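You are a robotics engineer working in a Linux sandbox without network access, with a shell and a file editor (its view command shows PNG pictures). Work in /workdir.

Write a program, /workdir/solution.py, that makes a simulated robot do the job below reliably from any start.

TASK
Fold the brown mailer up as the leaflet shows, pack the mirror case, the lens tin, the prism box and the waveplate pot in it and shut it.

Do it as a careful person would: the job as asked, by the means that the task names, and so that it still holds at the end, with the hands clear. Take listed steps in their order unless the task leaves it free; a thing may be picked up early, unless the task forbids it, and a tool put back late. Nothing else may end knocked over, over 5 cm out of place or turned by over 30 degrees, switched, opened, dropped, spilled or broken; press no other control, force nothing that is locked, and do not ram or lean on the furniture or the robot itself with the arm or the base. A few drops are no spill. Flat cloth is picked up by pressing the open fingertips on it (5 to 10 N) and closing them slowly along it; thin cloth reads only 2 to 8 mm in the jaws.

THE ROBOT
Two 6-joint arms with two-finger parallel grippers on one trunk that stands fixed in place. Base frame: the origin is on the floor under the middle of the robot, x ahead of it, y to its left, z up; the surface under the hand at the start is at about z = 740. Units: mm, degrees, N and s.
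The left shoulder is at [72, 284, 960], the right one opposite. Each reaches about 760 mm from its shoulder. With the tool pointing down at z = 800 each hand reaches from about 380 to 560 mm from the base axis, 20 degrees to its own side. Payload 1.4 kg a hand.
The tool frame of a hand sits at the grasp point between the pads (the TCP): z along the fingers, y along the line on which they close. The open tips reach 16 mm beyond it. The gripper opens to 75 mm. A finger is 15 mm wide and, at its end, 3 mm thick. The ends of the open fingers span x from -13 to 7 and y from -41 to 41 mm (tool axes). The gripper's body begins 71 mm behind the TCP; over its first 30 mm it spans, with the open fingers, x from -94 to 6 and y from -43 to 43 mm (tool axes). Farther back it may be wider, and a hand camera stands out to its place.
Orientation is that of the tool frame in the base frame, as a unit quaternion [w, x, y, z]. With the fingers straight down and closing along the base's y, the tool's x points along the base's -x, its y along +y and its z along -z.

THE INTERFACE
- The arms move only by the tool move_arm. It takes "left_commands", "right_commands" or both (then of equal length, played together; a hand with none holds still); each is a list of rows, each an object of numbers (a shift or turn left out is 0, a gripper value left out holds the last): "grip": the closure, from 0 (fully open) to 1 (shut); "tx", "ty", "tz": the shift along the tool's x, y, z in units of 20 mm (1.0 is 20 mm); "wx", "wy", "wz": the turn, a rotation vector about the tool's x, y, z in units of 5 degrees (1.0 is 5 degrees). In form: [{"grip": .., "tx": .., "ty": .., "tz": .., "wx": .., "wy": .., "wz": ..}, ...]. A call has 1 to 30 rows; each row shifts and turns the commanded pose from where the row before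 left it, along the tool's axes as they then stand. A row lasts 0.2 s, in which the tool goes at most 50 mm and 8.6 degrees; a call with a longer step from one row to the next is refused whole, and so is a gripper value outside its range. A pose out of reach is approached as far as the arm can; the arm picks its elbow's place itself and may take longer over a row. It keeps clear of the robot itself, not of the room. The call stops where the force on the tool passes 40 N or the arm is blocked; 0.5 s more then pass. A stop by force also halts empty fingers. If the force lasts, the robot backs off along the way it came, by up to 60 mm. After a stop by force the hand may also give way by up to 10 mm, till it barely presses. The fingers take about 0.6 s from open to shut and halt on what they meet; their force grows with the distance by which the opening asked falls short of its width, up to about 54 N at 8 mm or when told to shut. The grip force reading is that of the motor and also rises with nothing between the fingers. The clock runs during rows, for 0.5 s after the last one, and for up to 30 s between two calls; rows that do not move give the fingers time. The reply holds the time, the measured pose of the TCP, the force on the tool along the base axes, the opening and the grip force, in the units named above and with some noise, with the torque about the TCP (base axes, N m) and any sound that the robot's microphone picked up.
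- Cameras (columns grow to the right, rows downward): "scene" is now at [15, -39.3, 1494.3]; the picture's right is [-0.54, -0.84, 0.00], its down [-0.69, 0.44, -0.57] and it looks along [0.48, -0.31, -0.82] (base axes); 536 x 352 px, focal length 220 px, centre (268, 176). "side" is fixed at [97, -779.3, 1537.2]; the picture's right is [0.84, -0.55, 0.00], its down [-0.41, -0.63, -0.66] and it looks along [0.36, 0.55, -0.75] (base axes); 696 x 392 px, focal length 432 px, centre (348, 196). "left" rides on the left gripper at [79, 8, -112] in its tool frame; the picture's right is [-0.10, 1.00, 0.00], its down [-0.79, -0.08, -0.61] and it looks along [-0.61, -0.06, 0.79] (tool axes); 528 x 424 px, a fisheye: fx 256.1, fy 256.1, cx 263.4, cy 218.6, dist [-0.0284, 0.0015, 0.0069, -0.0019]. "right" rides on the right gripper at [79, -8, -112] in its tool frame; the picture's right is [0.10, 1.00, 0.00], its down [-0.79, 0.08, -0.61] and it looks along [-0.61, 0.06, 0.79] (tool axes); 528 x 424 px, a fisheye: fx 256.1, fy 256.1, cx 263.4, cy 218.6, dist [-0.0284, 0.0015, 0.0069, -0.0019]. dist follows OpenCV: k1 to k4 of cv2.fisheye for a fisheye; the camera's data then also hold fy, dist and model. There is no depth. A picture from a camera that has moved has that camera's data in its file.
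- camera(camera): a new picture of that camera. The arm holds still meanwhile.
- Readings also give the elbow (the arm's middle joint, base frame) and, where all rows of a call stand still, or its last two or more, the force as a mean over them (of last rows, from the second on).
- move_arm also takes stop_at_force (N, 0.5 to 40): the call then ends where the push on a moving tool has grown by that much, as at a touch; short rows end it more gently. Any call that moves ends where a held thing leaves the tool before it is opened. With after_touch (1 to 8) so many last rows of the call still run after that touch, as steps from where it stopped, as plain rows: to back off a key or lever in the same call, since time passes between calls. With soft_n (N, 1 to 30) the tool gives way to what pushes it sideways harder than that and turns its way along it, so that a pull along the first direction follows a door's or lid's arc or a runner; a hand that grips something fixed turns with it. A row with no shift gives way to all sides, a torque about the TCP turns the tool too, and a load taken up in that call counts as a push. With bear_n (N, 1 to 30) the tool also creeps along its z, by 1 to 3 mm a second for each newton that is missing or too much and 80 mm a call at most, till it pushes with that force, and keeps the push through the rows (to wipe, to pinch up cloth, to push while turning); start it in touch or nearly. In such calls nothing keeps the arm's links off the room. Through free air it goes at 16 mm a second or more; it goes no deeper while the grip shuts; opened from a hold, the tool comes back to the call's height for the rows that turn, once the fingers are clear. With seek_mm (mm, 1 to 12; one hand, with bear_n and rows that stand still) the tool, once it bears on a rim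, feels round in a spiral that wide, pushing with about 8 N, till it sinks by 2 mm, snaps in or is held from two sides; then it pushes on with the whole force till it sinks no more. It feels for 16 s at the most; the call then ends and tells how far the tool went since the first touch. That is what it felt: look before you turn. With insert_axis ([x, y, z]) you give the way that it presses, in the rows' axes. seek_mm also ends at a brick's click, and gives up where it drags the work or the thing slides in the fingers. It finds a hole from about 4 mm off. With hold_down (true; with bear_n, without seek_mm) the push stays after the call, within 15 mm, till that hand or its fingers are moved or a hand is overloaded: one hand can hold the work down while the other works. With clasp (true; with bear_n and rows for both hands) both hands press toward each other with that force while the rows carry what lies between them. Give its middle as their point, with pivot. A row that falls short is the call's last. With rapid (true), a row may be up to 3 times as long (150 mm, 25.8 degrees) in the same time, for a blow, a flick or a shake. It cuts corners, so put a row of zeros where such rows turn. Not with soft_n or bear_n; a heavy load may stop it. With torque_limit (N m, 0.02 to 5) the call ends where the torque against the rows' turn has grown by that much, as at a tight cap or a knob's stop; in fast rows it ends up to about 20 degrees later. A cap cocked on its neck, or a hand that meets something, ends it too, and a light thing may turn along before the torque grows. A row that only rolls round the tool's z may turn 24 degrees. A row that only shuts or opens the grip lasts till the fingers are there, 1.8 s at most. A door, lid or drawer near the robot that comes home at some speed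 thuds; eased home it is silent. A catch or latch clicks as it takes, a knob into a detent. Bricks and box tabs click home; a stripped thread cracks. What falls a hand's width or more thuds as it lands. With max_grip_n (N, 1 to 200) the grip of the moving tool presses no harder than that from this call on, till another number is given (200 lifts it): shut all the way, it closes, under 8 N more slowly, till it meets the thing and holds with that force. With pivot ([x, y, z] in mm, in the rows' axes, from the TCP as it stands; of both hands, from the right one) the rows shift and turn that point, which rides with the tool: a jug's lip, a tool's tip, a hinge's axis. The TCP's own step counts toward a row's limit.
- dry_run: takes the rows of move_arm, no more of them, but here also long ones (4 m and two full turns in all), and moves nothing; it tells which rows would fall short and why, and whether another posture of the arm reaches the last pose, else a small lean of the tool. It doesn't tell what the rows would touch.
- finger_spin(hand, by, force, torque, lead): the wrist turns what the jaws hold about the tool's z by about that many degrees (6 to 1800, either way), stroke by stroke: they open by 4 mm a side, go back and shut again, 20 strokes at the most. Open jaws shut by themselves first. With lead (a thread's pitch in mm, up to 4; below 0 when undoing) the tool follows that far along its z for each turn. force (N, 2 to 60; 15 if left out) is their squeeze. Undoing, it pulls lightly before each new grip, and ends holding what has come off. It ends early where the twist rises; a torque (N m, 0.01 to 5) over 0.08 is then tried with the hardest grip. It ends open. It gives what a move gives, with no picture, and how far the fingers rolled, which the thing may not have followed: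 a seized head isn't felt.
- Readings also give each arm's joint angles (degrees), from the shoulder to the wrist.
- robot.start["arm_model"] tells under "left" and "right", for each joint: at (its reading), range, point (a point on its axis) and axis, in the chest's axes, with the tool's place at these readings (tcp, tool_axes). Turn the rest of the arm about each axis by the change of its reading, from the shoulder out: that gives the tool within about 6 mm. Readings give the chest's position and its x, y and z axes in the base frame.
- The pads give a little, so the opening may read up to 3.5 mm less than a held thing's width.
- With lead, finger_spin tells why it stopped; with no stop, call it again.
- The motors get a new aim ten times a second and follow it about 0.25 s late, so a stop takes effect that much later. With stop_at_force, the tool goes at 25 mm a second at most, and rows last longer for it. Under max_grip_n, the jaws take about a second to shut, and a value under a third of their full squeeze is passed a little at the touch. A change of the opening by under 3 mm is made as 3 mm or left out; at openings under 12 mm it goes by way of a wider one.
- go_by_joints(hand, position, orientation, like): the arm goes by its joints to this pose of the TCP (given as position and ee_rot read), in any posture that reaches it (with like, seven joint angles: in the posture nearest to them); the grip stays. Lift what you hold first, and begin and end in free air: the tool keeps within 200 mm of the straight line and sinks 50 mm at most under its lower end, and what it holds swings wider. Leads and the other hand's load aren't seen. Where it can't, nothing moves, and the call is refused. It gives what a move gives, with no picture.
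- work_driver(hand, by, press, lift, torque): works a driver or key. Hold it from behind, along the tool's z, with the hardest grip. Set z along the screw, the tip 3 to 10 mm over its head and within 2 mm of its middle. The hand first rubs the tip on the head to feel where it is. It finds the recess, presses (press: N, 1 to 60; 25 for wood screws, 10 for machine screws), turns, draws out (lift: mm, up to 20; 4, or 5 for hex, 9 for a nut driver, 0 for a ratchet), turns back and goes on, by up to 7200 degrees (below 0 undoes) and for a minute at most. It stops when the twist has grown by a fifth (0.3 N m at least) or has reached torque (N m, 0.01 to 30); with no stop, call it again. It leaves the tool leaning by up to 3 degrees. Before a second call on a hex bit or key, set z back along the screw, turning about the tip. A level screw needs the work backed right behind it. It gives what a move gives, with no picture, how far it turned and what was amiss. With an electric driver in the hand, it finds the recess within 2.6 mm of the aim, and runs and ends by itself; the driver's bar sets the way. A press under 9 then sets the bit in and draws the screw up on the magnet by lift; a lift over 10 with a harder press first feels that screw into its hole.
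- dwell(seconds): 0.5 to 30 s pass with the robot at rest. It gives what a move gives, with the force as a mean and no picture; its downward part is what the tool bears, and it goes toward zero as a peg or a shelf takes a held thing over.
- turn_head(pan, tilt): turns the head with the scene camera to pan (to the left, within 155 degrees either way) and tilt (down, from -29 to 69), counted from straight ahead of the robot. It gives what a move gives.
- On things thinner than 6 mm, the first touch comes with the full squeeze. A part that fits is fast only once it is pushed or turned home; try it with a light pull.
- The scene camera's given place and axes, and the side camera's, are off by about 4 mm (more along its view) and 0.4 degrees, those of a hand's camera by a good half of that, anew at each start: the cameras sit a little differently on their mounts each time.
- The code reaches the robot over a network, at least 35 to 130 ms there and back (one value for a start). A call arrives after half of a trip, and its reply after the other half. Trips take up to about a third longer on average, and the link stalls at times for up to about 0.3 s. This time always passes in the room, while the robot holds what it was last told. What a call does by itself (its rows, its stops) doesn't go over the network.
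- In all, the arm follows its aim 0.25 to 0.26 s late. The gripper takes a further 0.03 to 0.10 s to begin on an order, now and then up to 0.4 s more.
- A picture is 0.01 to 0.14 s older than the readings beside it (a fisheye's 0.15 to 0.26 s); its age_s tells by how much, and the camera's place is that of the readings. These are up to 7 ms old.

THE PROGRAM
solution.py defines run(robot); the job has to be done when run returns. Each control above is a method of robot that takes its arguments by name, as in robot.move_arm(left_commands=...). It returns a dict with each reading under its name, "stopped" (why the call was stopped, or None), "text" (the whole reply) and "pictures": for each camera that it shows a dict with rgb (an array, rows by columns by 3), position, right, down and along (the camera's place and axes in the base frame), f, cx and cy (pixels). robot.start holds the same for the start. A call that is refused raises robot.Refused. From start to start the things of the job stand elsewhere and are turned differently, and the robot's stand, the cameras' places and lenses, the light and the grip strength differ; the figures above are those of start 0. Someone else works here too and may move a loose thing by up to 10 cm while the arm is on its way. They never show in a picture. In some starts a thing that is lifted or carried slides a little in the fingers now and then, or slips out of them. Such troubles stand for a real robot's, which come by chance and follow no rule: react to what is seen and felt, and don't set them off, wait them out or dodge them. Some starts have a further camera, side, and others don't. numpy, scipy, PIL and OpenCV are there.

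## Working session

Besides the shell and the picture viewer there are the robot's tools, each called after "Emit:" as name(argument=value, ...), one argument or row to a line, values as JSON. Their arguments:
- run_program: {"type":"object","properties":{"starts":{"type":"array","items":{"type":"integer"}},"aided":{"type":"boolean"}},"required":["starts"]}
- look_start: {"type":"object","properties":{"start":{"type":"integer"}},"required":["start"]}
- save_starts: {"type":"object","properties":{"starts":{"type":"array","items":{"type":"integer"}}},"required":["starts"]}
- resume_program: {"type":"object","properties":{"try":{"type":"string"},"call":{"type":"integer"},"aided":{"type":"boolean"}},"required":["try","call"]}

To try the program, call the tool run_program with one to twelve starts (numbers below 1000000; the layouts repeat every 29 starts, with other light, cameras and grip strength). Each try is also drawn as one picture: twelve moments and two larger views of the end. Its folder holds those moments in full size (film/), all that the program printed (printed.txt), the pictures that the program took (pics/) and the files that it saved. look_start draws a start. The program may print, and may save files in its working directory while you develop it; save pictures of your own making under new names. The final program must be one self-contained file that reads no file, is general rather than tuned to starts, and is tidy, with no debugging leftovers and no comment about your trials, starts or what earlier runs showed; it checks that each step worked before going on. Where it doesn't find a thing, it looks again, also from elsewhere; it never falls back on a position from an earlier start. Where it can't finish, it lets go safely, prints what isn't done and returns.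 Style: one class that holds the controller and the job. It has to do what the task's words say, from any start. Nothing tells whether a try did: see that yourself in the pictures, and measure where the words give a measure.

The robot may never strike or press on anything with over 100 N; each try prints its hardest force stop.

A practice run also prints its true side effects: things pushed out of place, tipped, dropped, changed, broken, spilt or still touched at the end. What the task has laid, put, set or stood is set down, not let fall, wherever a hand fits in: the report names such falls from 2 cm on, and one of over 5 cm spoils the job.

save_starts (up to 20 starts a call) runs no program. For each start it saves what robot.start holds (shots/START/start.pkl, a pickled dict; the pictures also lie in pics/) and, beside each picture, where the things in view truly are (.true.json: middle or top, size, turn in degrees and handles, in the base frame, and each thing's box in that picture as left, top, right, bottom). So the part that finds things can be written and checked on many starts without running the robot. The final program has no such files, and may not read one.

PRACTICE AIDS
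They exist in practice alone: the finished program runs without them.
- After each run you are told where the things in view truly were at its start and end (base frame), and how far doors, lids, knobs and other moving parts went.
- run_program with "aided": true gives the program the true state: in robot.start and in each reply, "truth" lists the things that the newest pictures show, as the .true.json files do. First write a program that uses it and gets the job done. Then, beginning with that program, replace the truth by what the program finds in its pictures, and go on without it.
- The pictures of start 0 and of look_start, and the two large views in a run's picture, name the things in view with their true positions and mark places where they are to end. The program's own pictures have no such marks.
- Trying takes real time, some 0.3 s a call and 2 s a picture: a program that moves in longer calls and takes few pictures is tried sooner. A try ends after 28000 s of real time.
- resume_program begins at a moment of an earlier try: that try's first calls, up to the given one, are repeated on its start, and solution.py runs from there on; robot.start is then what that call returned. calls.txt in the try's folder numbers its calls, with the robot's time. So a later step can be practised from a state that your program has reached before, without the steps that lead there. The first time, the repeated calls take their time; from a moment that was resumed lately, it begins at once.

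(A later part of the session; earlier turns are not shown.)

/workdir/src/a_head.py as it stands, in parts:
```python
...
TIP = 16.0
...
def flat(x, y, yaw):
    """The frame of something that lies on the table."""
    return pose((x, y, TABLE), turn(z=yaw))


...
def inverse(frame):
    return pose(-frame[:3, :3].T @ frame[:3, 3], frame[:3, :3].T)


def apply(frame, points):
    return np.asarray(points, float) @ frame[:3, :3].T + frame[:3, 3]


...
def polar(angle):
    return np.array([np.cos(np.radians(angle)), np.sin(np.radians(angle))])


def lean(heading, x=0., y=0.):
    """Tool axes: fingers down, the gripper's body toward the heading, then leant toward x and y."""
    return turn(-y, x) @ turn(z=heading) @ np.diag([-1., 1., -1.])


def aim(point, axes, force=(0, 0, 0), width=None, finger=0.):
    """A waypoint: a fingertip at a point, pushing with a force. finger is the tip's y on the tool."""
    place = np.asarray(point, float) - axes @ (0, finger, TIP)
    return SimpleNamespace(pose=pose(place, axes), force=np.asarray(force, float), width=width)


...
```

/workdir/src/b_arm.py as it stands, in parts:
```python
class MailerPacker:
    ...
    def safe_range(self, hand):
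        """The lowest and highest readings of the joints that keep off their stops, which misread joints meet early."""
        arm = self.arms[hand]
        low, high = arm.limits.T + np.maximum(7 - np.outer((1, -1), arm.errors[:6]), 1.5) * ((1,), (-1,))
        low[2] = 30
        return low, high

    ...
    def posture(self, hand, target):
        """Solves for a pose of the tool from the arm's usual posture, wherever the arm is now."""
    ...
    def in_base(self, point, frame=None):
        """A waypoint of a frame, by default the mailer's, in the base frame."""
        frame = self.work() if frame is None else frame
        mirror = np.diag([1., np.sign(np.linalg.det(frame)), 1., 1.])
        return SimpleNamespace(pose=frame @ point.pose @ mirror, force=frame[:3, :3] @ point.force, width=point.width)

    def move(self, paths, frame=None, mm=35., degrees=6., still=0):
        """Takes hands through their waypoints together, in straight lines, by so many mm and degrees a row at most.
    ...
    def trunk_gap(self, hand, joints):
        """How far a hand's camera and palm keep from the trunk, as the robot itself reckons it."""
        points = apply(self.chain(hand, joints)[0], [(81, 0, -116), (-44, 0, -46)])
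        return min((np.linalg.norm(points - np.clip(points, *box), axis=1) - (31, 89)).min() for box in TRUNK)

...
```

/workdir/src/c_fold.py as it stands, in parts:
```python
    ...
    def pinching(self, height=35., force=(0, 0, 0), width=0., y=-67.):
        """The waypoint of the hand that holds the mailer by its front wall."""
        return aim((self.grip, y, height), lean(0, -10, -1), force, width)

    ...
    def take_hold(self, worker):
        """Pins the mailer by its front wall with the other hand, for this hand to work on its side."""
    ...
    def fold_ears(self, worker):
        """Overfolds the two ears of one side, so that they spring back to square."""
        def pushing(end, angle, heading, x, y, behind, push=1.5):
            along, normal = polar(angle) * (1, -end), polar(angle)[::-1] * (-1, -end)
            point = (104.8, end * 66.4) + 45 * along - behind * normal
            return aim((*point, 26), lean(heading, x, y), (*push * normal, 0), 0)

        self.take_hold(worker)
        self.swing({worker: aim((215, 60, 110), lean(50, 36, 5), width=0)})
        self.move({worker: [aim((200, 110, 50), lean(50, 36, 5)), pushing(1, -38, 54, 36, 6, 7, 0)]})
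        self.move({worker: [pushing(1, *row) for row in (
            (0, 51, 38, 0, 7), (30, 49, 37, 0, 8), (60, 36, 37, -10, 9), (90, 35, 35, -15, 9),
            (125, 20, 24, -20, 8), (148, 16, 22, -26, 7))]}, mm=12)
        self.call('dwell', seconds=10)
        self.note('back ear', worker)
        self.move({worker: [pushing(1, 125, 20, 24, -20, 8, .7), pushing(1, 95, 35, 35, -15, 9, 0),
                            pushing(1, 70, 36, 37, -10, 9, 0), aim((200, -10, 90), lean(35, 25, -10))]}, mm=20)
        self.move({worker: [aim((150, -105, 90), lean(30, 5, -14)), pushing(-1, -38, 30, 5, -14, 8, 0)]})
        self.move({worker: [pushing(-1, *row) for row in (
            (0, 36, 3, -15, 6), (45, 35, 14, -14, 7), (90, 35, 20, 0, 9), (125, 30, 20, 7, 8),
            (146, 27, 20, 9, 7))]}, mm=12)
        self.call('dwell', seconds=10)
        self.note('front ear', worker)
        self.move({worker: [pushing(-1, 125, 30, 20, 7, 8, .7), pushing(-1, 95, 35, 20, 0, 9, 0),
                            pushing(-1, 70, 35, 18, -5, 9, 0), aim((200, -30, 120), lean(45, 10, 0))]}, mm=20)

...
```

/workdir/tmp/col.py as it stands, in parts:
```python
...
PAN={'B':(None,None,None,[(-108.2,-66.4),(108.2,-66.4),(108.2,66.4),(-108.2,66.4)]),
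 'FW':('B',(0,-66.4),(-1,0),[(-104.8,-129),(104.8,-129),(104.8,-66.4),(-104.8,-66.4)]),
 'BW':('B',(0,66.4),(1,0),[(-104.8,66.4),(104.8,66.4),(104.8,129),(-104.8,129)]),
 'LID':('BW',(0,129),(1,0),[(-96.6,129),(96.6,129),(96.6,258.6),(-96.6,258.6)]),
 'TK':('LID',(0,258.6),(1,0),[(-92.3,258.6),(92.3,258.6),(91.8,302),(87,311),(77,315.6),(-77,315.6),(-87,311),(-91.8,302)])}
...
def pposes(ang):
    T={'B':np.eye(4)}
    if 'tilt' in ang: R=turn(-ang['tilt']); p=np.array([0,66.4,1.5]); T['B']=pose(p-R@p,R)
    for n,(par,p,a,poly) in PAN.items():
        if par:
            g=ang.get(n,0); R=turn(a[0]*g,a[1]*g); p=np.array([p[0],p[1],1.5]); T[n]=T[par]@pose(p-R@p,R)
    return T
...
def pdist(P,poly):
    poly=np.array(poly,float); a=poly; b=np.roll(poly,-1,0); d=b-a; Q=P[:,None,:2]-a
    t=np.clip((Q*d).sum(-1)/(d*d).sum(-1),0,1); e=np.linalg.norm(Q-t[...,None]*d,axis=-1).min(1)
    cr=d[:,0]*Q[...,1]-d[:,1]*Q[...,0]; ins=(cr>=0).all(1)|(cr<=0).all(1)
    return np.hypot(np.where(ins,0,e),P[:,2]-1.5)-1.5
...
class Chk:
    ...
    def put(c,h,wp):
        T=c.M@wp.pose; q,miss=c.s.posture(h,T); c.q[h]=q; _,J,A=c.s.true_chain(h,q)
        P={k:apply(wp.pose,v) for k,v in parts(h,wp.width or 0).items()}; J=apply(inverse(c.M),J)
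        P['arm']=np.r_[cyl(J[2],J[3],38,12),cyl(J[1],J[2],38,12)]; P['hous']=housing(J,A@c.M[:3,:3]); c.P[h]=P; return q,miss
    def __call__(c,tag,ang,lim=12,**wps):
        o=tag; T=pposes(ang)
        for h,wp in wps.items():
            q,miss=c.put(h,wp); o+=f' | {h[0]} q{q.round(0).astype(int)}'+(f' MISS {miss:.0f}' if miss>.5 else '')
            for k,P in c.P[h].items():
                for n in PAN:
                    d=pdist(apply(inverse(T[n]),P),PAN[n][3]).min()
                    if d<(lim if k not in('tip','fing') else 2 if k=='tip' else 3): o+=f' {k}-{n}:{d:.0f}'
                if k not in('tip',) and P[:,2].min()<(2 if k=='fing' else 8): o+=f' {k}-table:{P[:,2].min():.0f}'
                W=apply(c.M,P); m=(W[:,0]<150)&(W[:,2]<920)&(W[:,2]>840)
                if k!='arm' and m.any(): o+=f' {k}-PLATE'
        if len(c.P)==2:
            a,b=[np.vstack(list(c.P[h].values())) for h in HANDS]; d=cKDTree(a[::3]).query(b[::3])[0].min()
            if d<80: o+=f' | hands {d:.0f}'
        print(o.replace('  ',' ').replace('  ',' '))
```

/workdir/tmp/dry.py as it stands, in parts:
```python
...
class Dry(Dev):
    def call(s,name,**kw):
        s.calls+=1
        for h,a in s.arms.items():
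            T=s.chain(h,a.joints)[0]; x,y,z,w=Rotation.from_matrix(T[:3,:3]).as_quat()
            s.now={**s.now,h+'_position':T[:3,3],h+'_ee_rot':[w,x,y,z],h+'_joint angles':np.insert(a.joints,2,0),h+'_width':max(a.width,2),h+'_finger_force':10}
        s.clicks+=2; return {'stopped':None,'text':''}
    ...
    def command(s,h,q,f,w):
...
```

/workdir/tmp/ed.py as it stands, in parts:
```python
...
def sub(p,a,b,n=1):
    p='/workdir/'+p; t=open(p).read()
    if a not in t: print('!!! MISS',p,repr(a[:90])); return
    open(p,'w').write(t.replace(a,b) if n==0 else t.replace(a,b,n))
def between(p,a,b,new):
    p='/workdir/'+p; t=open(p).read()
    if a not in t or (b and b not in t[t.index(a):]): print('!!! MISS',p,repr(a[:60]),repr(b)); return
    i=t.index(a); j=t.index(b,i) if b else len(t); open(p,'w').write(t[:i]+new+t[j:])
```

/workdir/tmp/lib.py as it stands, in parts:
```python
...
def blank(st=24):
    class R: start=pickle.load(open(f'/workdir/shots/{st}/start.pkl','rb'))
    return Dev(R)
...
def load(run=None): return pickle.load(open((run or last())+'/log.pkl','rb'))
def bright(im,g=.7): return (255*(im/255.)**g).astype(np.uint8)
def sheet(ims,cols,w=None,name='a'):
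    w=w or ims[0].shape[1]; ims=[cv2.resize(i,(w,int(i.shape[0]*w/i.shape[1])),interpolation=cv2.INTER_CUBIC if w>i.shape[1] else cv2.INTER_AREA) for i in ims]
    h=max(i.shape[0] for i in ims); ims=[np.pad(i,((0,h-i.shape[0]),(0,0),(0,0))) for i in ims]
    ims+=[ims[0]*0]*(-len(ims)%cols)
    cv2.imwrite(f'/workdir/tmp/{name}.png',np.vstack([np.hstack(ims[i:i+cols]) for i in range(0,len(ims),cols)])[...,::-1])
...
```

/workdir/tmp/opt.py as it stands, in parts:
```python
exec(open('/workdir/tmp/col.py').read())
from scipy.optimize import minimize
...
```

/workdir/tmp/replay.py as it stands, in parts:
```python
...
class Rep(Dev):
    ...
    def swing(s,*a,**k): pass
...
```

```bash
cd /workdir && cat runs/079_start108/notes.txt; ls runs/079_start108/pics; python3 - <<'EOF'
exec(open('/workdir/tmp/lib.py').read())
L=load('/workdir/runs/079_start108')
ims=[e['reply']['pictures']['side']['rgb'] for e in L if 'side' in e['reply'].get('pictures',{}) and e['name']=='camera']
print(len(ims), ims[0].shape)
sheet([bright(i[90:290,280:520]) for i in ims],4,480)
EOF
```

```text
start #208 d=0,-1,0 FW=89 BW=79 LID=2 LFE=-9 RFE=-9 LBE=-6 RBE=-6 | r [134 101 28] e[-2 1 2] F[1 3 0] w0.0
0 #211 d=0,-1,0 RBE=29 | r [150 68 19] e[0 -6 -7] F[0 2 -2] w0.0
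30 #214 d=0,-1,0 RBE=35 | r [147 48 23] e[0 -2 -3] F[1 3 -1] w0.0
60 #217 d=0,-1,0 BW=81 RBE=61 | r [134 28 24] e[-1 -4 -2] F[1 2 -1] w0.0
90 #220 d=0,-1,0 RBE=88 | r [111 18 27] e[-3 -3 1] F[1 1 -1] w0.0
125 #223 d=0,-1,0 RBE=123 | r [83 28 28] e[-3 3 2] F[1 1 -1] w0.0
148 #226 d=0,-1,0 BW=74 RBE=146 | r [68 43 32] e[-3 6 6] F[1 0 1] w0.0
244_scene.json
244_scene.png
247_side.json
247_side.png
248_right.json
248_right.png
250_side.json
250_side.png
251_right.json
251_right.png
253_side.json
253_side.png
254_right.json
254_right.png
256_side.json
256_side.png
257_right.json
257_right.png
259_side.json
259_side.png
260_right.json
260_right.png
262_side.json
262_side.png
263_right.json
263_right.png
265_side.json
265_side.png
266_right.json
266_right.png
7 (392, 696, 3)
```

View /workdir/tmp/a.png

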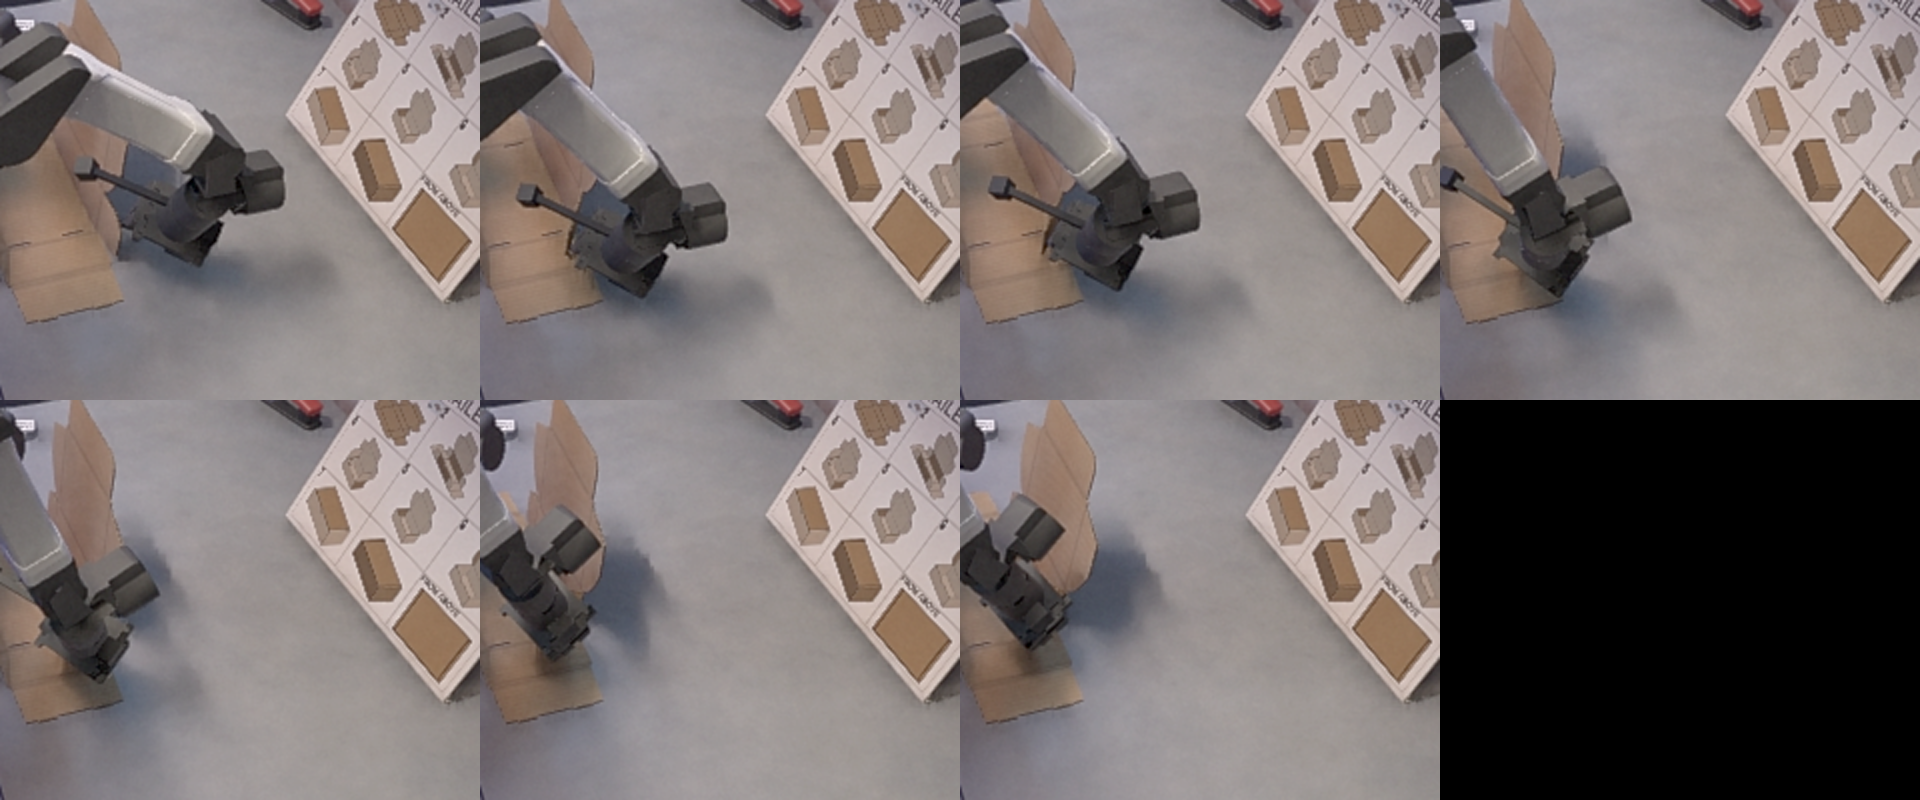

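```bash
cd /workdir && cat > tmp/q.py <<'EOF'
exec(open('/workdir/tmp/lib.py').read())
S=pickle.load(open('/workdir/state/x108.pkl','rb')); s=blank(108%29); s.__dict__.update(S)
h='right'
def pushing(end, angle, heading, x, y, behind, r=45):
    along, normal = polar(angle) * (1, -end), polar(angle)[::-1] * (-1, -end)
    point = (104.8, end * 66.4) + r * along - behind * normal
    return aim((*point, 26), lean(heading, x, y))
print(s.arms[h].errors)
for lie in ((393,0,-90),(385,0,-90),(400,18,-83)):
  s.mailer=flat(*lie); s.side=1; print(lie)
  for w in [aim((215,60,110),lean(50,36,5)),aim((200,110,50),lean(50,36,5))]+[pushing(1,*r) for r in ((-38, 54, 36, 6, 7),(0, 51, 38, 0, 7), (30, 49, 37, 0, 8), (60, 36, 37, -10, 9), (90, 35, 35, -15, 9),(125, 20, 24, -20, 8), (148, 16, 22, -26, 7))]+[aim((200,100,50),lean(50,36,-5)),pushing(1,-38,54,36,-4,7,40),pushing(1,0,51,38,-5,7,40)]:
    q,m=s.posture(h,s.in_base(w).pose); print(q,round(m,1),apply(w.pose,(0,0,TIP)), round(s.trunk_gap(h,q)))
  s.grip=-68; q,m=s.posture('left',s.in_base(s.pinching()).pose); print('holder',q,m,s.trunk_gap('left',q))
  q,m=s.posture('left',s.in_base(s.pinching(102,y=-72)).pose); print('holder up',q,m,s.trunk_gap('left',q))
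EOF
python3 tmp/q.py
```

```text
[  0.1   0.2  -0.1  -6.1   2.   -2.8  -0.2  -0.5   0.1   0.6   1.1  -1.5   4.7   0.1   0.2   0.1 -24.    7.9   3.3]
(393, 0, -90)
[-6.5 55.6 62.6 78.3 52.8 33.1] 0.0 [215.  60. 110.] 254
[-4.2 77.5 33.3 84.1 52.4 35.9] 0.0 [200. 110.  50.] 302
[ 3.2 74.2 45.4 71.1 51.5 40.6] 0.0 [136.   99.6  26. ] 284
[ 0.9 60.  74.8 50.6 49.8 43.1] 0.0 [149.8  73.4  26. ] 245
[ 1.4 55.  84.5 45.4 50.8 45.7] 0.0 [147.8  50.8  26. ] 225
[  2.6  44.3 108.1  20.   51.6  64. ] 0.0 [135.1  31.9  26. ] 195
[  6.8  39.7 117.7   7.   55.5  71.1] 0.0 [113.8  21.4  26. ] 172
[ 15.6  34.9 122.6   1.5  70.7  92.7] 0.0 [85.5 24.9 26. ] 176
[ 19.2  35.2 124.9  -6.8  76.2  99.6] 0.0 [70.3 36.6 26. ] 180
[-4.7 59.  69.  55.7 51.6 39. ] 0.0 [200. 100.  50.] 264
[ 3.7 60.3 72.2 46.1 52.2 45. ] 0.0 [132.   96.5  26. ] 253
[ 1.5 55.4 83.8 39.7 50.1 45.9] 0.0 [144.8  73.4  26. ] 231
holder [ 45.   27.5 113.5  28.   84.8 -44.4] 0.024226938115761695 74.62025299120154
holder up [ 45.5  19.2 108.   41.8  84.9 -44. ] 0.0010660746334223744 81.81872771823674
(385, 0, -90)
[-6.6 53.5 66.6 76.6 52.9 33. ] 0.0 [215.  60. 110.] 246
[-4.3 73.3 41.8 79.9 52.4 35.8] 0.0 [200. 110.  50.] 294
[ 3.3 71.3 51.4 68.1 51.5 40.7] 0.0 [136.   99.6  26. ] 276
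[ 0.9 58.3 78.2 48.8 49.8 43.1] 0.0 [149.8  73.4  26. ] 237
[ 1.4 53.6 87.5 43.9 50.8 45.7] 0.0 [147.8  50.8  26. ] 218
[  2.6  43.2 110.5  18.6  51.6  64.1] 0.0 [135.1  31.9  26. ] 188
[  6.9  38.7 119.9   5.7  55.6  71.2] 0.0 [113.8  21.4  26. ] 165
[ 15.9  33.9 124.8   0.3  70.8  93. ] 0.0 [85.5 24.9 26. ] 168
[ 19.6  34.2 127.   -8.   76.4 100. ] 0.0 [70.3 36.6 26. ] 172
[-4.8 57.1 72.7 53.9 51.6 38.9] 0.0 [200. 100.  50.] 256
[ 3.7 58.6 75.7 44.3 52.2 45. ] 0.0 [132.   96.5  26. ] 245
[ 1.5 53.9 86.9 38.1 50.1 45.9] 0.0 [144.8  73.4  26. ] 223
holder [ 45.9  26.5 115.1  27.3  85.  -43.5] 0.027617575120874847 66.5266468334064
holder up [ 46.4  18.1 109.5  41.2  85.  -43. ] 0.00091103983186986 74.3650607789852
(400, 18, -83)
[-2.4 66.2 41.5 86.5 53.  32.3] 1.8 [215.  60. 110.] 289
[-0.2 77.4 30.  86.5 59.3 72.8] 24.2 [200. 110.  50.] 301
[ 6.7 81.2 30.  74.3 51.9 41.4] 3.1 [136.   99.6  26. ] 295
[ 4.6 71.9 50.2 65.8 49.8 38.9] 0.0 [149.8  73.4  26. ] 274
[ 4.9 64.8 64.5 58.4 50.8 41.3] 0.0 [147.8  50.8  26. ] 254
[ 5.5 51.2 93.3 30.7 50.7 59. ] 0.0 [135.1  31.9  26. ] 222
[  9.   45.6 104.9  16.8  53.9  65.7] 0.1 [113.8  21.4  26. ] 196
[ 16.8  39.9 112.3   8.6  68.1  87.2] 0.0 [85.5 24.9 26. ] 197
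[ 20.   39.5 115.6  -0.6  72.9  94.3] 0.0 [70.3 36.6 26. ] 196
[-0.5 74.3 38.4 73.1 51.5 35.5] 0.0 [200. 100.  50.] 298
[ 7.2 72.6 47.1 61.5 51.8 40.7] 0.0 [132.   96.5  26. ] 280
[ 5.  65.2 63.6 52.9 49.7 41.5] 0.0 [144.8  73.4  26. ] 260
holder [ 43.9  26.4 115.3  26.7  85.7 -38.6] 0.029873646766256957 78.02641420984315
holder up [ 44.4  18.  109.7  40.7  85.7 -38.1] 0.00086247907318262 85.02623927806638
```

```bash
cd /workdir && grep -h "^back ear" runs/07[0-7]*/notes.txt runs/06*/notes.txt | sed 's/.*d=/d=/' | awk '{print}' | cut -c1-120 | shuf --random-source=solution.py | head -40
```

```text
d=0,-0,0 BW=76 LBE=147 | l [69 42 31] e[-2 5 5] F[0 -1 0] w0.0
d=0,-0,0 RBE=144 | r [69 42 30] e[-1 5 4] F[1 1 1] w0.0
d=-1,-0,1 BW=75 RBE=146 | r [68 43 31] e[-3 7 5] F[0 0 0] w0.0
d=0,-1,0 RBE=148 | r [68 43 31] e[-2 6 5] F[0 0 1] w0.0
d=-1,-1,0 LBE=145 | l [68 41 32] e[-3 4 6] F[1 0 2] w0.0
d=0,-0,0 BW=75 RBE=147 | r [68 42 32] e[-2 6 6] F[0 0 1] w0.0
d=-0,0,0 BW=75 RBE=145 | r [68 43 31] e[-3 7 5] F[1 -1 1] w0.0
d=-1,0,0 LBE=146 | l [69 43 31] e[-1 6 5] F[0 0 1] w0.0
d=1,-1,0 RBE=148 | r [68 44 31] e[-2 8 5] F[2 0 1] w0.0
d=0,-1,1 BW=75 RBE=147 | r [68 43 32] e[-3 7 6] F[1 -1 0] w0.0
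d=0,-1,0 FW=89 RBE=146 | r [68 43 31] e[-3 6 5] F[-1 -1 1] w0.0
d=-1,0,0 BW=76 LBE=145 | l [69 44 31] e[-1 7 5] F[0 -1 1] w0.0
d=1,-1,0 BW=77 LBE=148 | l [69 42 30] e[-1 6 4] F[0 0 1] w0.0
d=-1,0,0 RBE=145 | r [68 42 31] e[-2 6 5] F[1 0 1] w0.0
d=-1,1,0 BW=76 LBE=147 | l [69 42 30] e[-1 5 4] F[1 -1 0] w0.0
d=-1,-1,0 BW=75 LBE=148 | l [67 43 32] e[-3 7 6] F[1 0 1] w0.0
d=-0,-1,0 BW=75 LBE=148 | l [68 43 32] e[-2 6 6] F[0 0 1] w0.0
d=1,-0,0 BW=77 LBE=144 | l [69 41 30] e[-1 5 4] F[1 0 1] w0.0
d=-1,0,0 RBE=143 | r [69 42 29] e[-2 6 3] F[0 -1 1] w0.0
d=-1,-1,1 BW=75 RBE=146 | r [68 43 32] e[-2 6 6] F[1 0 1] w0.0
d=-0,-1,0 BW=76 RBE=148 | r [68 43 33] e[-2 6 7] F[0 0 1] w0.0
d=-1,-1,0 BW=75 LBE=146 | l [68 44 32] e[-3 7 6] F[0 0 1] w0.0
d=0,-2,0 BW=76 RBE=147 | r [68 42 30] e[-2 5 4] F[1 0 1] w0.0
d=-1,-0,-1 LBE=146 | l [69 42 28] e[-1 6 2] F[0 0 0] w0.0
d=-0,-0,0 BW=76 RBE=146 | r [69 43 31] e[-1 7 5] F[1 -1 1] w0.0
d=-1,-1,0 BW=75 RBE=148 | r [67 43 32] e[-4 7 6] F[1 -1 1] w0.0
d=-1,0,0 RBE=147 | r [68 42 29] e[-2 5 3] F[1 0 0] w0.0
d=1,1,0 BW=76 LBE=144 | l [69 44 32] e[-1 7 6] F[0 -1 1] w0.0
d=0,-1,0 RBE=147 | r [68 42 30] e[-2 5 4] F[0 0 1] w0.0
d=-1,-1,0 BW=76 RBE=144 | r [69 43 30] e[-1 6 4] F[0 1 0] w0.0
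d=-2,-1,0 LBE=147 | l [68 43 32] e[-2 7 6] F[0 0 1] w0.0
d=0,-1,0 RBE=145 | r [69 40 29] e[-1 3 3] F[1 0 1] w0.0
d=-1,-1,0 RBE=147 | r [68 42 31] e[-2 5 5] F[0 1 0] w0.0
d=-1,-1,0 LBE=150 | l [68 45 32] e[-3 8 6] F[0 0 2] w0.0
d=-2,-0,0 BW=72 LBE=146 | l [68 43 30] e[-2 7 4] F[1 0 1] w0.0
d=-1,-1,1 LBE=147 | l [69 42 30] e[-1 5 4] F[0 0 2] w0.0
d=0,-0,1 LBE=148 | l [68 44 31] e[-2 7 5] F[1 0 1] w0.0
d=-0,-1,0 BW=76 LBE=148 | l [69 42 30] e[-2 6 4] F[1 -1 0] w0.0
d=-0,-0,0 LBE=145 | l [70 43 31] e[-1 6 5] F[2 0 1] w0.0
d=0,-1,0 BW=75 LBE=146 | l [69 43 30] e[-2 6 4] F[0 0 1] w0.0
```

```bash
cd /workdir && cat tmp/col.py | head -60; cat tmp/dry.py; cat tmp/ed.py; cat tmp/fin.py
```

```text
exec(open('/workdir/tmp/lib.py').read())
from scipy.spatial import cKDTree
def _mirror(poly): return [(-x,y) for x,y in poly][::-1]
PAN={'B':(None,None,None,[(-108.2,-66.4),(108.2,-66.4),(108.2,66.4),(-108.2,66.4)]),
 'FW':('B',(0,-66.4),(-1,0),[(-104.8,-129),(104.8,-129),(104.8,-66.4),(-104.8,-66.4)]),
 'BW':('B',(0,66.4),(1,0),[(-104.8,66.4),(104.8,66.4),(104.8,129),(-104.8,129)]),
 'LID':('BW',(0,129),(1,0),[(-96.6,129),(96.6,129),(96.6,258.6),(-96.6,258.6)]),
 'TK':('LID',(0,258.6),(1,0),[(-92.3,258.6),(92.3,258.6),(91.8,302),(87,311),(77,315.6),(-77,315.6),(-87,311),(-91.8,302)])}
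for n,par,x,poly in (('FE','FW',104.8,[(104.8,-127.2),(142,-124.8),(167,-111.3),(167,-73),(163,-69.5),(104.8,-69.5)]),
   ('BE','BW',104.8,[(104.8,69.5),(163,69.5),(167,73),(167,111.3),(142,124.8),(104.8,127.2)]),
   ('O','B',108.2,[(108.2,-68),(171.2,-68),(171.2,68),(108.2,68)]),('T','O',171.2,[(171.2,-63.6),(178,-63.6),(178,63.6),(171.2,63.6)]),
   ('I','T',178,[(178,-63.4),(238.8,-60.7),(238.8,60.7),(178,63.4)]),
   ('W','LID',96.6,[(96.6,131),(117,139.3),(134.8,158.5),(150.7,186.7),(150.7,233.5),(96.6,252.5)])):
    for sd,sg in (('R',1),('L',-1)):
        PAN[sd+n]=(par if par in ('B','FW','BW','LID') else sd+par,(sg*x,0),(0,-sg),poly if sg>0 else _mirror(poly))
def pposes(ang):
    T={'B':np.eye(4)}
    if 'tilt' in ang: R=turn(-ang['tilt']); p=np.array([0,66.4,1.5]); T['B']=pose(p-R@p,R)
    for n,(par,p,a,poly) in PAN.items():
        if par:
            g=ang.get(n,0); R=turn(a[0]*g,a[1]*g); p=np.array([p[0],p[1],1.5]); T[n]=T[par]@pose(p-R@p,R)
    return T
def on(ang,n,x,y,z=1.5): return apply(pposes(ang)[n],(x,y,z))
def boxpts(x,y,z,st=5):
    g=np.stack(np.meshgrid(*[np.linspace(a,b,max(2,int((b-a)/st)+1)) for a,b in (x,y,z)],indexing='ij'),-1)
    m=np.ones(g.shape[:3],bool); m[1:-1,1:-1,1:-1]=False; return g[m]
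def cyl(a,b,r,st=7):
    a,b=np.array(a,float),np.array(b,float); u=unit(b-a); v=unit(np.cross(u,(.3,.5,.8))); w=np.cross(u,v)
    t=np.linspace(0,1,int(np.linalg.norm(b-a)/st)+2); f=np.linspace(0,6.28,int(6.28*r/st)+3)
    return (a+t[:,None,None]*(b-a)+r*(np.cos(f)[:,None]*v+np.sin(f)[:,None]*w)).reshape(-1,3)
FS=np.array([(16,-5,7,2.5),(0,-18,7,6),(-20,-36,7,13),(-40,-55,7,22),(-58,-70,7,30),(-75,-70,7,30)])[::-1]
def parts(h,w):
    F=[]
    for z in np.arange(16,-76,-2.):
        x0,x1,t=[np.interp(z,FS[:,0],FS[:,k]) for k in (1,2,3)]
        F.append(boxpts((x0,x1),(w/2,w/2+t),(z,z),4))
    F=np.vstack(F); F=np.r_[F,F*(1,-1,1)]; cy=-8*SIDE[h]
    return dict(tip=F[F[:,2]>6],fing=F[F[:,2]<=6],body=boxpts((-94,6),(-45,45),(-101,-71)),cyl=np.r_[cyl((-44,0,-101),(-44,0,-200),30),cyl((-44,0,-200),(-44,0,-255),38)],
                cam=np.r_[boxpts((70,100),(cy-14,cy+14),(-132,-103)),cyl((-14,cy,-120),(70,cy,-120),7)])
def pdist(P,poly):
    poly=np.array(poly,float); a=poly; b=np.roll(poly,-1,0); d=b-a; Q=P[:,None,:2]-a
    t=np.clip((Q*d).sum(-1)/(d*d).sum(-1),0,1); e=np.linalg.norm(Q-t[...,None]*d,axis=-1).min(1)
    cr=d[:,0]*Q[...,1]-d[:,1]*Q[...,0]; ins=(cr>=0).all(1)|(cr<=0).all(1)
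    return np.hypot(np.where(ins,0,e),P[:,2]-1.5)-1.5
def housing(J,A,st=9):
    g=np.sign(A[4]@(J[4]-J[5])); return np.r_[cyl(J[4]-5*g*A[4],J[4]+64*g*A[4],33,st),cyl(J[4]+63*g*A[4],J[4]+64*g*A[4],15,st),cyl(J[3]-36*A[3],J[3]+36*A[3],36,st)]
class Chk:
    def __init__(c,x=350,y=0,yaw=-90):
        c.s=blank(24); c.M=flat(x,y,yaw); c.q={h:c.s.solve(h,aim((330,-SIDE[h]*200,850),lean(0)).pose,c.s.read_joints(h))[0] for h in HANDS}; c.P={}
    def put(c,h,wp):
        T=c.M@wp.pose; q,miss=c.s.posture(h,T); c.q[h]=q; _,J,A=c.s.true_chain(h,q)
        P={k:apply(wp.pose,v) for k,v in parts(h,wp.width or 0).items()}; J=apply(inverse(c.M),J)
        P['arm']=np.r_[cyl(J[2],J[3],38,12),cyl(J[1],J[2],38,12)]; P['hous']=housing(J,A@c.M[:3,:3]); c.P[h]=P; return q,miss
    def __call__(c,tag,ang,lim=12,**wps):
        o=tag; T=pposes(ang)
        for h,wp in wps.items():
            q,miss=c.put(h,wp); o+=f' | {h[0]} q{q.round(0).astype(int)}'+(f' MISS {miss:.0f}' if miss>.5 else '')
            for k,P in c.P[h].items():
                for n in PAN:
                    d=pdist(apply(inverse(T[n]),P),PAN[n][3]).min()
"""runs the folding steps offline on a perfect robot: reach, joint ranges and swing clearances. args: J4 error"""
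exec(open('/workdir/tmp/lib.py').read())
import time
SRC=''.join(open(f).read() for f in sorted(glob.glob('/workdir/src/[a-y]_*.py'))).split('\n')
class Dry(Dev):
    def call(s,name,**kw):
        s.calls+=1
        for h,a in s.arms.items():
            T=s.chain(h,a.joints)[0]; x,y,z,w=Rotation.from_matrix(T[:3,:3]).as_quat()
            s.now={**s.now,h+'_position':T[:3,3],h+'_ee_rot':[w,x,y,z],h+'_joint angles':np.insert(a.joints,2,0),h+'_width':max(a.width,2),h+'_finger_force':10}
        s.clicks+=2; return {'stopped':None,'text':''}
    def tool(s,h): return s.true_chain(h,s.arms[h].joints)[0]
    def locate(s,*o,**k):
        s.angles.update(o[0] if o else {}); return True
    def note(s,*a,**k): a[0].startswith('MISHAP') and print(a[0])
    def remark(s,c,o):
        if c or '-v' in sys.argv: print('   ',s.calls,sys._getframe(2).f_code.co_name,o)
    def command(s,h,q,f,w):
        r=super().command(h,q,f,w); fr=sys._getframe(1)
        while fr.f_code.co_name in ('<dictcomp>','<listcomp>','move','swing','guide','hold','rise'): fr=fr.f_back
        g=s.trunk_gap(h,s.solve(h,r[1],q,s.chain)[0]); k=(fr.f_code.co_name,fr.f_lineno,h,'trunk')
        if g<30: s.tight[k]=min(s.tight.get(k,(99,)),(round(g),))
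        lo,hi=s.safe_range(h); asked=s.solve(h,r[1],q,s.chain)[0]; l,u=s.arms[h].limits.T
        for j in range(6):
            m=min(q[j]-lo[j],hi[j]-q[j]); k=(fr.f_code.co_name,fr.f_lineno,h,j+1)
            if m<2.5 or min(asked[j]-l[j],u[j]-asked[j])<.5: s.tight[k]=min(s.tight.get(k,(99,)),(round(m,1),round(q[j]),round(asked[j])))
        return r
    def keep(s,n): pass
    def put_in(s,n): s.packed.append(n)
    def find_things(s): pass
    def match_thing(s,*a,**k): return 1,np.zeros(3)
    def look(s,h): return None,None
for first in HANDS:
    class R: start=pickle.load(open('/workdir/shots/24/start.pkl','rb'))
    s=Dry(R); s.tight={}; s.first=first; s.mailer=flat(*SIDEWAYS[first]); e=float(sys.argv[1]) if sys.argv[1:] else 0
    for h,a in s.arms.items(): a.errors[3]=e; a.errors[16:]=-(s.true_chain(h,AHEAD)[0]-s.chain(h,AHEAD)[0])[:3,3]
    s.home(); t=time.time()
    try: s.go(2)
    except RuntimeError as e:
        import traceback; print('ABORT',e,[f'{f.name}:{f.lineno}' for f in traceback.extract_tb(e.__traceback__)])
    print(first,'time',round(time.time()-t),s.calls)
    if first=='right':
        for k,v in s.tight.items(): print('  ',k,[float(x) for x in v],SRC[k[1]-1].strip()[:100])
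import re
def sub(p,a,b,n=1):
    p='/workdir/'+p; t=open(p).read()
    if a not in t: print('!!! MISS',p,repr(a[:90])); return
    open(p,'w').write(t.replace(a,b) if n==0 else t.replace(a,b,n))
def between(p,a,b,new):
    p='/workdir/'+p; t=open(p).read()
    if a not in t or (b and b not in t[t.index(a):]): print('!!! MISS',p,repr(a[:60]),repr(b)); return
    i=t.index(a); j=t.index(b,i) if b else len(t); open(p,'w').write(t[:i]+new+t[j:])
"""python3 tmp/fin.py RUN : final true angles, mishaps, risks"""
exec(open('/workdir/tmp/lib.py').read())
for run in sorted(glob.glob(f'/workdir/runs/{sys.argv[1]}_*')):
    L=load(run); T=L[-1]['T']; t=open(run+'/notes.txt').read()
    print(os.path.basename(run)[4:],' '.join('%s=%.0f'%(v,T['brown mailer '+k]['now']) for k,v in SHORT.items() if 'brown mailer '+k in T and v in('LID','TK','LW','RW','LT','RT','LI','RI')),'tilt',T['brown mailer']['tilt'])
    for l in t.split('\n'):
        if re.search('MISHAP|RETRY|ABORT|blocked|slipped|risk|no view',l) or ('>>' in l and 'click' not in l and 'left the tool' not in l): print('     ',l[:170])
```

```bash
cd /workdir && cat > tmp/q.py <<'EOF'
exec(open('/workdir/tmp/col.py').read())
def pushing(end, angle, heading, x, y, behind, r=45, z=26):
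    along, normal = polar(angle) * (1, -end), polar(angle)[::-1] * (-1, -end)
    point = (104.8, end * 66.4) + r * along - behind * normal
    return aim((*point, z), lean(heading, x, y),width=0)
c=Chk(392,0,-90)
def gaps(wp,ang):
    q,m=c.put('right',wp); T=pposes(ang); o=f'q{q.round().astype(int)}'
    for k,P in c.P['right'].items():
        for n in ('RW','LID','BW','RO','RFE','FW'):
            d=pdist(apply(inverse(T[n]),P),PAN[n][3]).min()
            if d<22: o+=f' {k}-{n}:{d:.0f}'
    # the ear angle that the finger enforces
    F=np.r_[c.P['right']['tip'],c.P['right']['fing']]
    ds=[pdist(apply(inverse(pposes({**ang,'RBE':a})['RBE']),F),PAN['RBE'][3]).min() for a in range(-20,170,3)]
    hit=[a for a,d in zip(range(-20,170,3),ds) if d<0]
    return o+f' ear hit {hit[:1]}..{hit[-1:]}'
for name,rows in (('old',[(-38,54,36,6,7),(-20,52,37,3,7),(0,51,38,0,7),(15,50,37,0,7),(30,49,37,0,8),(45,42,37,-5,8),(60,36,37,-10,9),(90,35,35,-15,9)]),
                  ('new',[(-38,52,37,-4,7,40),(-20,52,37,-4,7,40),(0,51,38,-5,7,40),(15,50,38,-5,7,40),(30,46,38,-6,8,40),(45,42,37,-8,8,41),(60,36,37,-10,9,42),(90,35,35,-15,9)])):
  for bw in (78,86):
    print(name,bw)
    for r in rows: print(' ',r[0],gaps(pushing(1,*r),dict(BW=bw,FW=89,LID=2,RFE=-9)))
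EOF
python3 tmp/q.py
```

```text
old 78
  -38 q[ 4 66 62 56 54 39] ear hit [-20]..[-14]
  -20 q[ 3 60 73 47 53 41] ear hit [-20]..[-2]
  0 q[ 2 55 85 39 52 42] tip-RO:21 body-RW:22 ear hit [-17]..[10]
  15 q[ 2 52 89 36 53 43] tip-RO:20 body-RW:20 ear hit [-5]..[22]
  30 q[ 3 50 93 34 53 44] tip-RO:20 ear hit [1]..[34]
  45 q[  3  45 105  22  53  54] tip-RO:20 ear hit [13]..[49]
  60 q[  4  40 115   9  54  63] tip-RO:20 ear hit [22]..[61]
  90 q[  9  36 124  -3  58  70] tip-RO:20 ear hit [28]..[88]
old 86
  -38 q[ 4 66 62 56 54 39] ear hit [-20]..[-20]
  -20 q[ 3 60 73 47 53 41] ear hit [-20]..[-8]
  0 q[ 2 55 85 39 52 42] tip-RO:21 ear hit [-20]..[7]
  15 q[ 2 52 89 36 53 43] tip-RO:20 ear hit [-11]..[19]
  30 q[ 3 50 93 34 53 44] tip-RO:20 body-RW:18 ear hit [-2]..[31]
  45 q[  3  45 105  22  53  54] tip-RO:20 body-RW:19 ear hit [7]..[46]
  60 q[  4  40 115   9  54  63] tip-RO:20 ear hit [16]..[58]
  90 q[  9  36 124  -3  58  70] tip-RO:20 ear hit [25]..[88]
new 78
  -38 q[ 5 55 83 34 54 45] fing-RW:18 body-RW:19 ear hit [-20]..[-5]
  -20 q[ 4 53 86 33 53 44] fing-RW:18 body-RW:16 ear hit [-20]..[4]
  0 q[ 3 51 93 28 52 44] tip-RO:21 body-RW:16 ear hit [-17]..[16]
  15 q[ 3 49 97 26 52 45] tip-RO:20 body-RW:20 ear hit [-8]..[22]
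  30 q[  3  46 102  22  52  50] tip-RO:20 ear hit [1]..[34]
  45 q[  4  43 108  16  54  56] tip-RO:20 ear hit [10]..[49]
  60 q[  4  41 114  10  54  63] tip-RO:20 ear hit [19]..[61]
  90 q[  9  36 124  -3  58  70] tip-RO:20 ear hit [28]..[88]
new 86
  -38 q[ 5 55 83 34 54 45] ear hit [-20]..[-11]
  -20 q[ 4 53 86 33 53 44] ear hit [-20]..[-2]
  0 q[ 3 51 93 28 52 44] tip-RO:21 ear hit [-20]..[10]
  15 q[ 3 49 97 26 52 45] tip-RO:20 body-RW:18 ear hit [-14]..[19]
  30 q[  3  46 102  22  52  50] tip-RO:20 body-RW:17 ear hit [-5]..[31]
  45 q[  4  43 108  16  54  56] tip-RO:20 body-RW:18 ear hit [4]..[46]
  60 q[  4  41 114  10  54  63] tip-RO:20 ear hit [13]..[58]
  90 q[  9  36 124  -3  58  70] tip-RO:20 ear hit [25]..[88]
```

```bash
cd /workdir && cat > tmp/e1.py <<'EOF'
exec(open('/workdir/tmp/ed.py').read())
between('src/c_fold.py',"        def pushing(end, angle, heading, x, y, behind, push=1.5):","        self.call('dwell', seconds=10)",'''        def pushing(end, angle, heading, x, y, behind, push=1.5):
            along, normal = polar(angle) * (1, -end), polar(angle)[::-1] * (-1, -end)
            point = (104.8, end * 66.4) + np.interp(angle, (30, 90), (41, 45)) * along - behind * normal
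            return aim((*point, 26), lean(heading, x, y), (*push * normal, 0), 0)

        self.take_hold(worker)
        self.swing({worker: aim((215, 60, 110), lean(50, 36, -4), width=0)})
        self.move({worker: [aim((200, 110, 50), lean(50, 36, -4)), pushing(1, -46, 52, 37, -3, 7, 0)]}, mm=20, still=1)
        self.move({worker: [pushing(1, *row) for row in (
            (0, 51, 38, -4, 7), (30, 46, 38, -5, 8), (60, 36, 37, -10, 9), (90, 35, 35, -15, 9),
            (125, 20, 24, -20, 8), (148, 16, 22, -26, 7))]}, mm=6, degrees=4)
''')
sub('src/c_fold.py',"""pushing(-1, -38, 30, 5, -14, 8, 0)]})""","""pushing(-1, -42, 30, 5, -14, 8, 0)]})""")
sub('tmp/dry.py',"r=super().command(h,q,f,w); fr=sys._getframe(1)","dq=np.abs(q-s.arms[h].joints); r=super().command(h,q,f,w); fr=sys._getframe(1)")
sub('tmp/dry.py',"        lo,hi=s.safe_range(h)","""        if '-q' in sys.argv and dq.max()>7.5: k=(fr.f_code.co_name,fr.f_lineno,h,'fast'); s.tight[k]=max(s.tight.get(k,(0,)),(round(dq.max()),dq.argmax()+1,round(q[2]),round(np.linalg.norm(f),1)))
        lo,hi=s.safe_range(h)""")
EOF
python3 tmp/e1.py; python3 tmp/dry.py 0 -q | grep -v "'left'"
```

```text
    170 hold swing left risk 1.0 ends [101.   4.]
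left time 5 236
    170 hold swing left risk 0.9 ends [105.   4.]
right time 5 236
   ('fold_ears', 935, 'right', 'fast') [10.0, 4.0, 146.0, 0.0] self.move({worker: [aim((150, -105, 90), lean(30, 5, -14)), pushing(-1, -42, 30, 5, -14, 8, 0)]})
   ('fold_ears', 941, 'right', 'fast') [8.0, 3.0, 125.0, 0.0] self.move({worker: [pushing(-1, 125, 30, 20, 7, 8, .7), pushing(-1, 95, 35, 20, 0, 9, 0),
   ('raise_side', 969, 'right', 'fast') [9.0, 4.0, 114.0, 0.0] self.move({worker: [self.outer_wall(70, 112, 30, -15, .6), self.outer_wall(45, 120, 42, -10, 0),
   ('square_back_wall', 979, 'right', 'fast') [12.0, 3.0, 67.0, 0.0] self.move({worker: [behind(215, 60), behind(190, 122), behind(128, 122)]})
   ('fold_wing', 1057, 'right', 'fast') [14.0, 3.0, 62.0, 0.0] self.move({worker: [aim((180, 88, 114), lean(65, 50, 8)), pushing(-20, 65, 50, 10, 0)]})
   ('fold_wing', 1058, 'right', 'fast') [10.0, 4.0, 119.0, 3.9] self.move({worker: [pushing(*row) for row in (
   ('fold_wing', 1062, 'right', 'fast') [10.0, 4.0, 115.0, 1.3] self.move({worker: [pushing(150, 22, 46, -18, 2.5), pushing(120, 40, 48, -3, .8), pushing(85, 55, 48
   ('fold_tuck', 1082, 'right', 'fast') [8.0, 4.0, 131.0, 3.0] self.move({worker: [gripping(-.41 * tuck, tuck, 0, pull=3) for tuck in (15, 40, 65, 90, 110)]},
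   ('fold_tuck', 1085, 'right', 'fast') [10.0, 4.0, 129.0, 2.5] self.move({worker: [gripping(-35, 85, 0, pull=1.5), gripping(-22, 60, 0)]}, mm=10)
```

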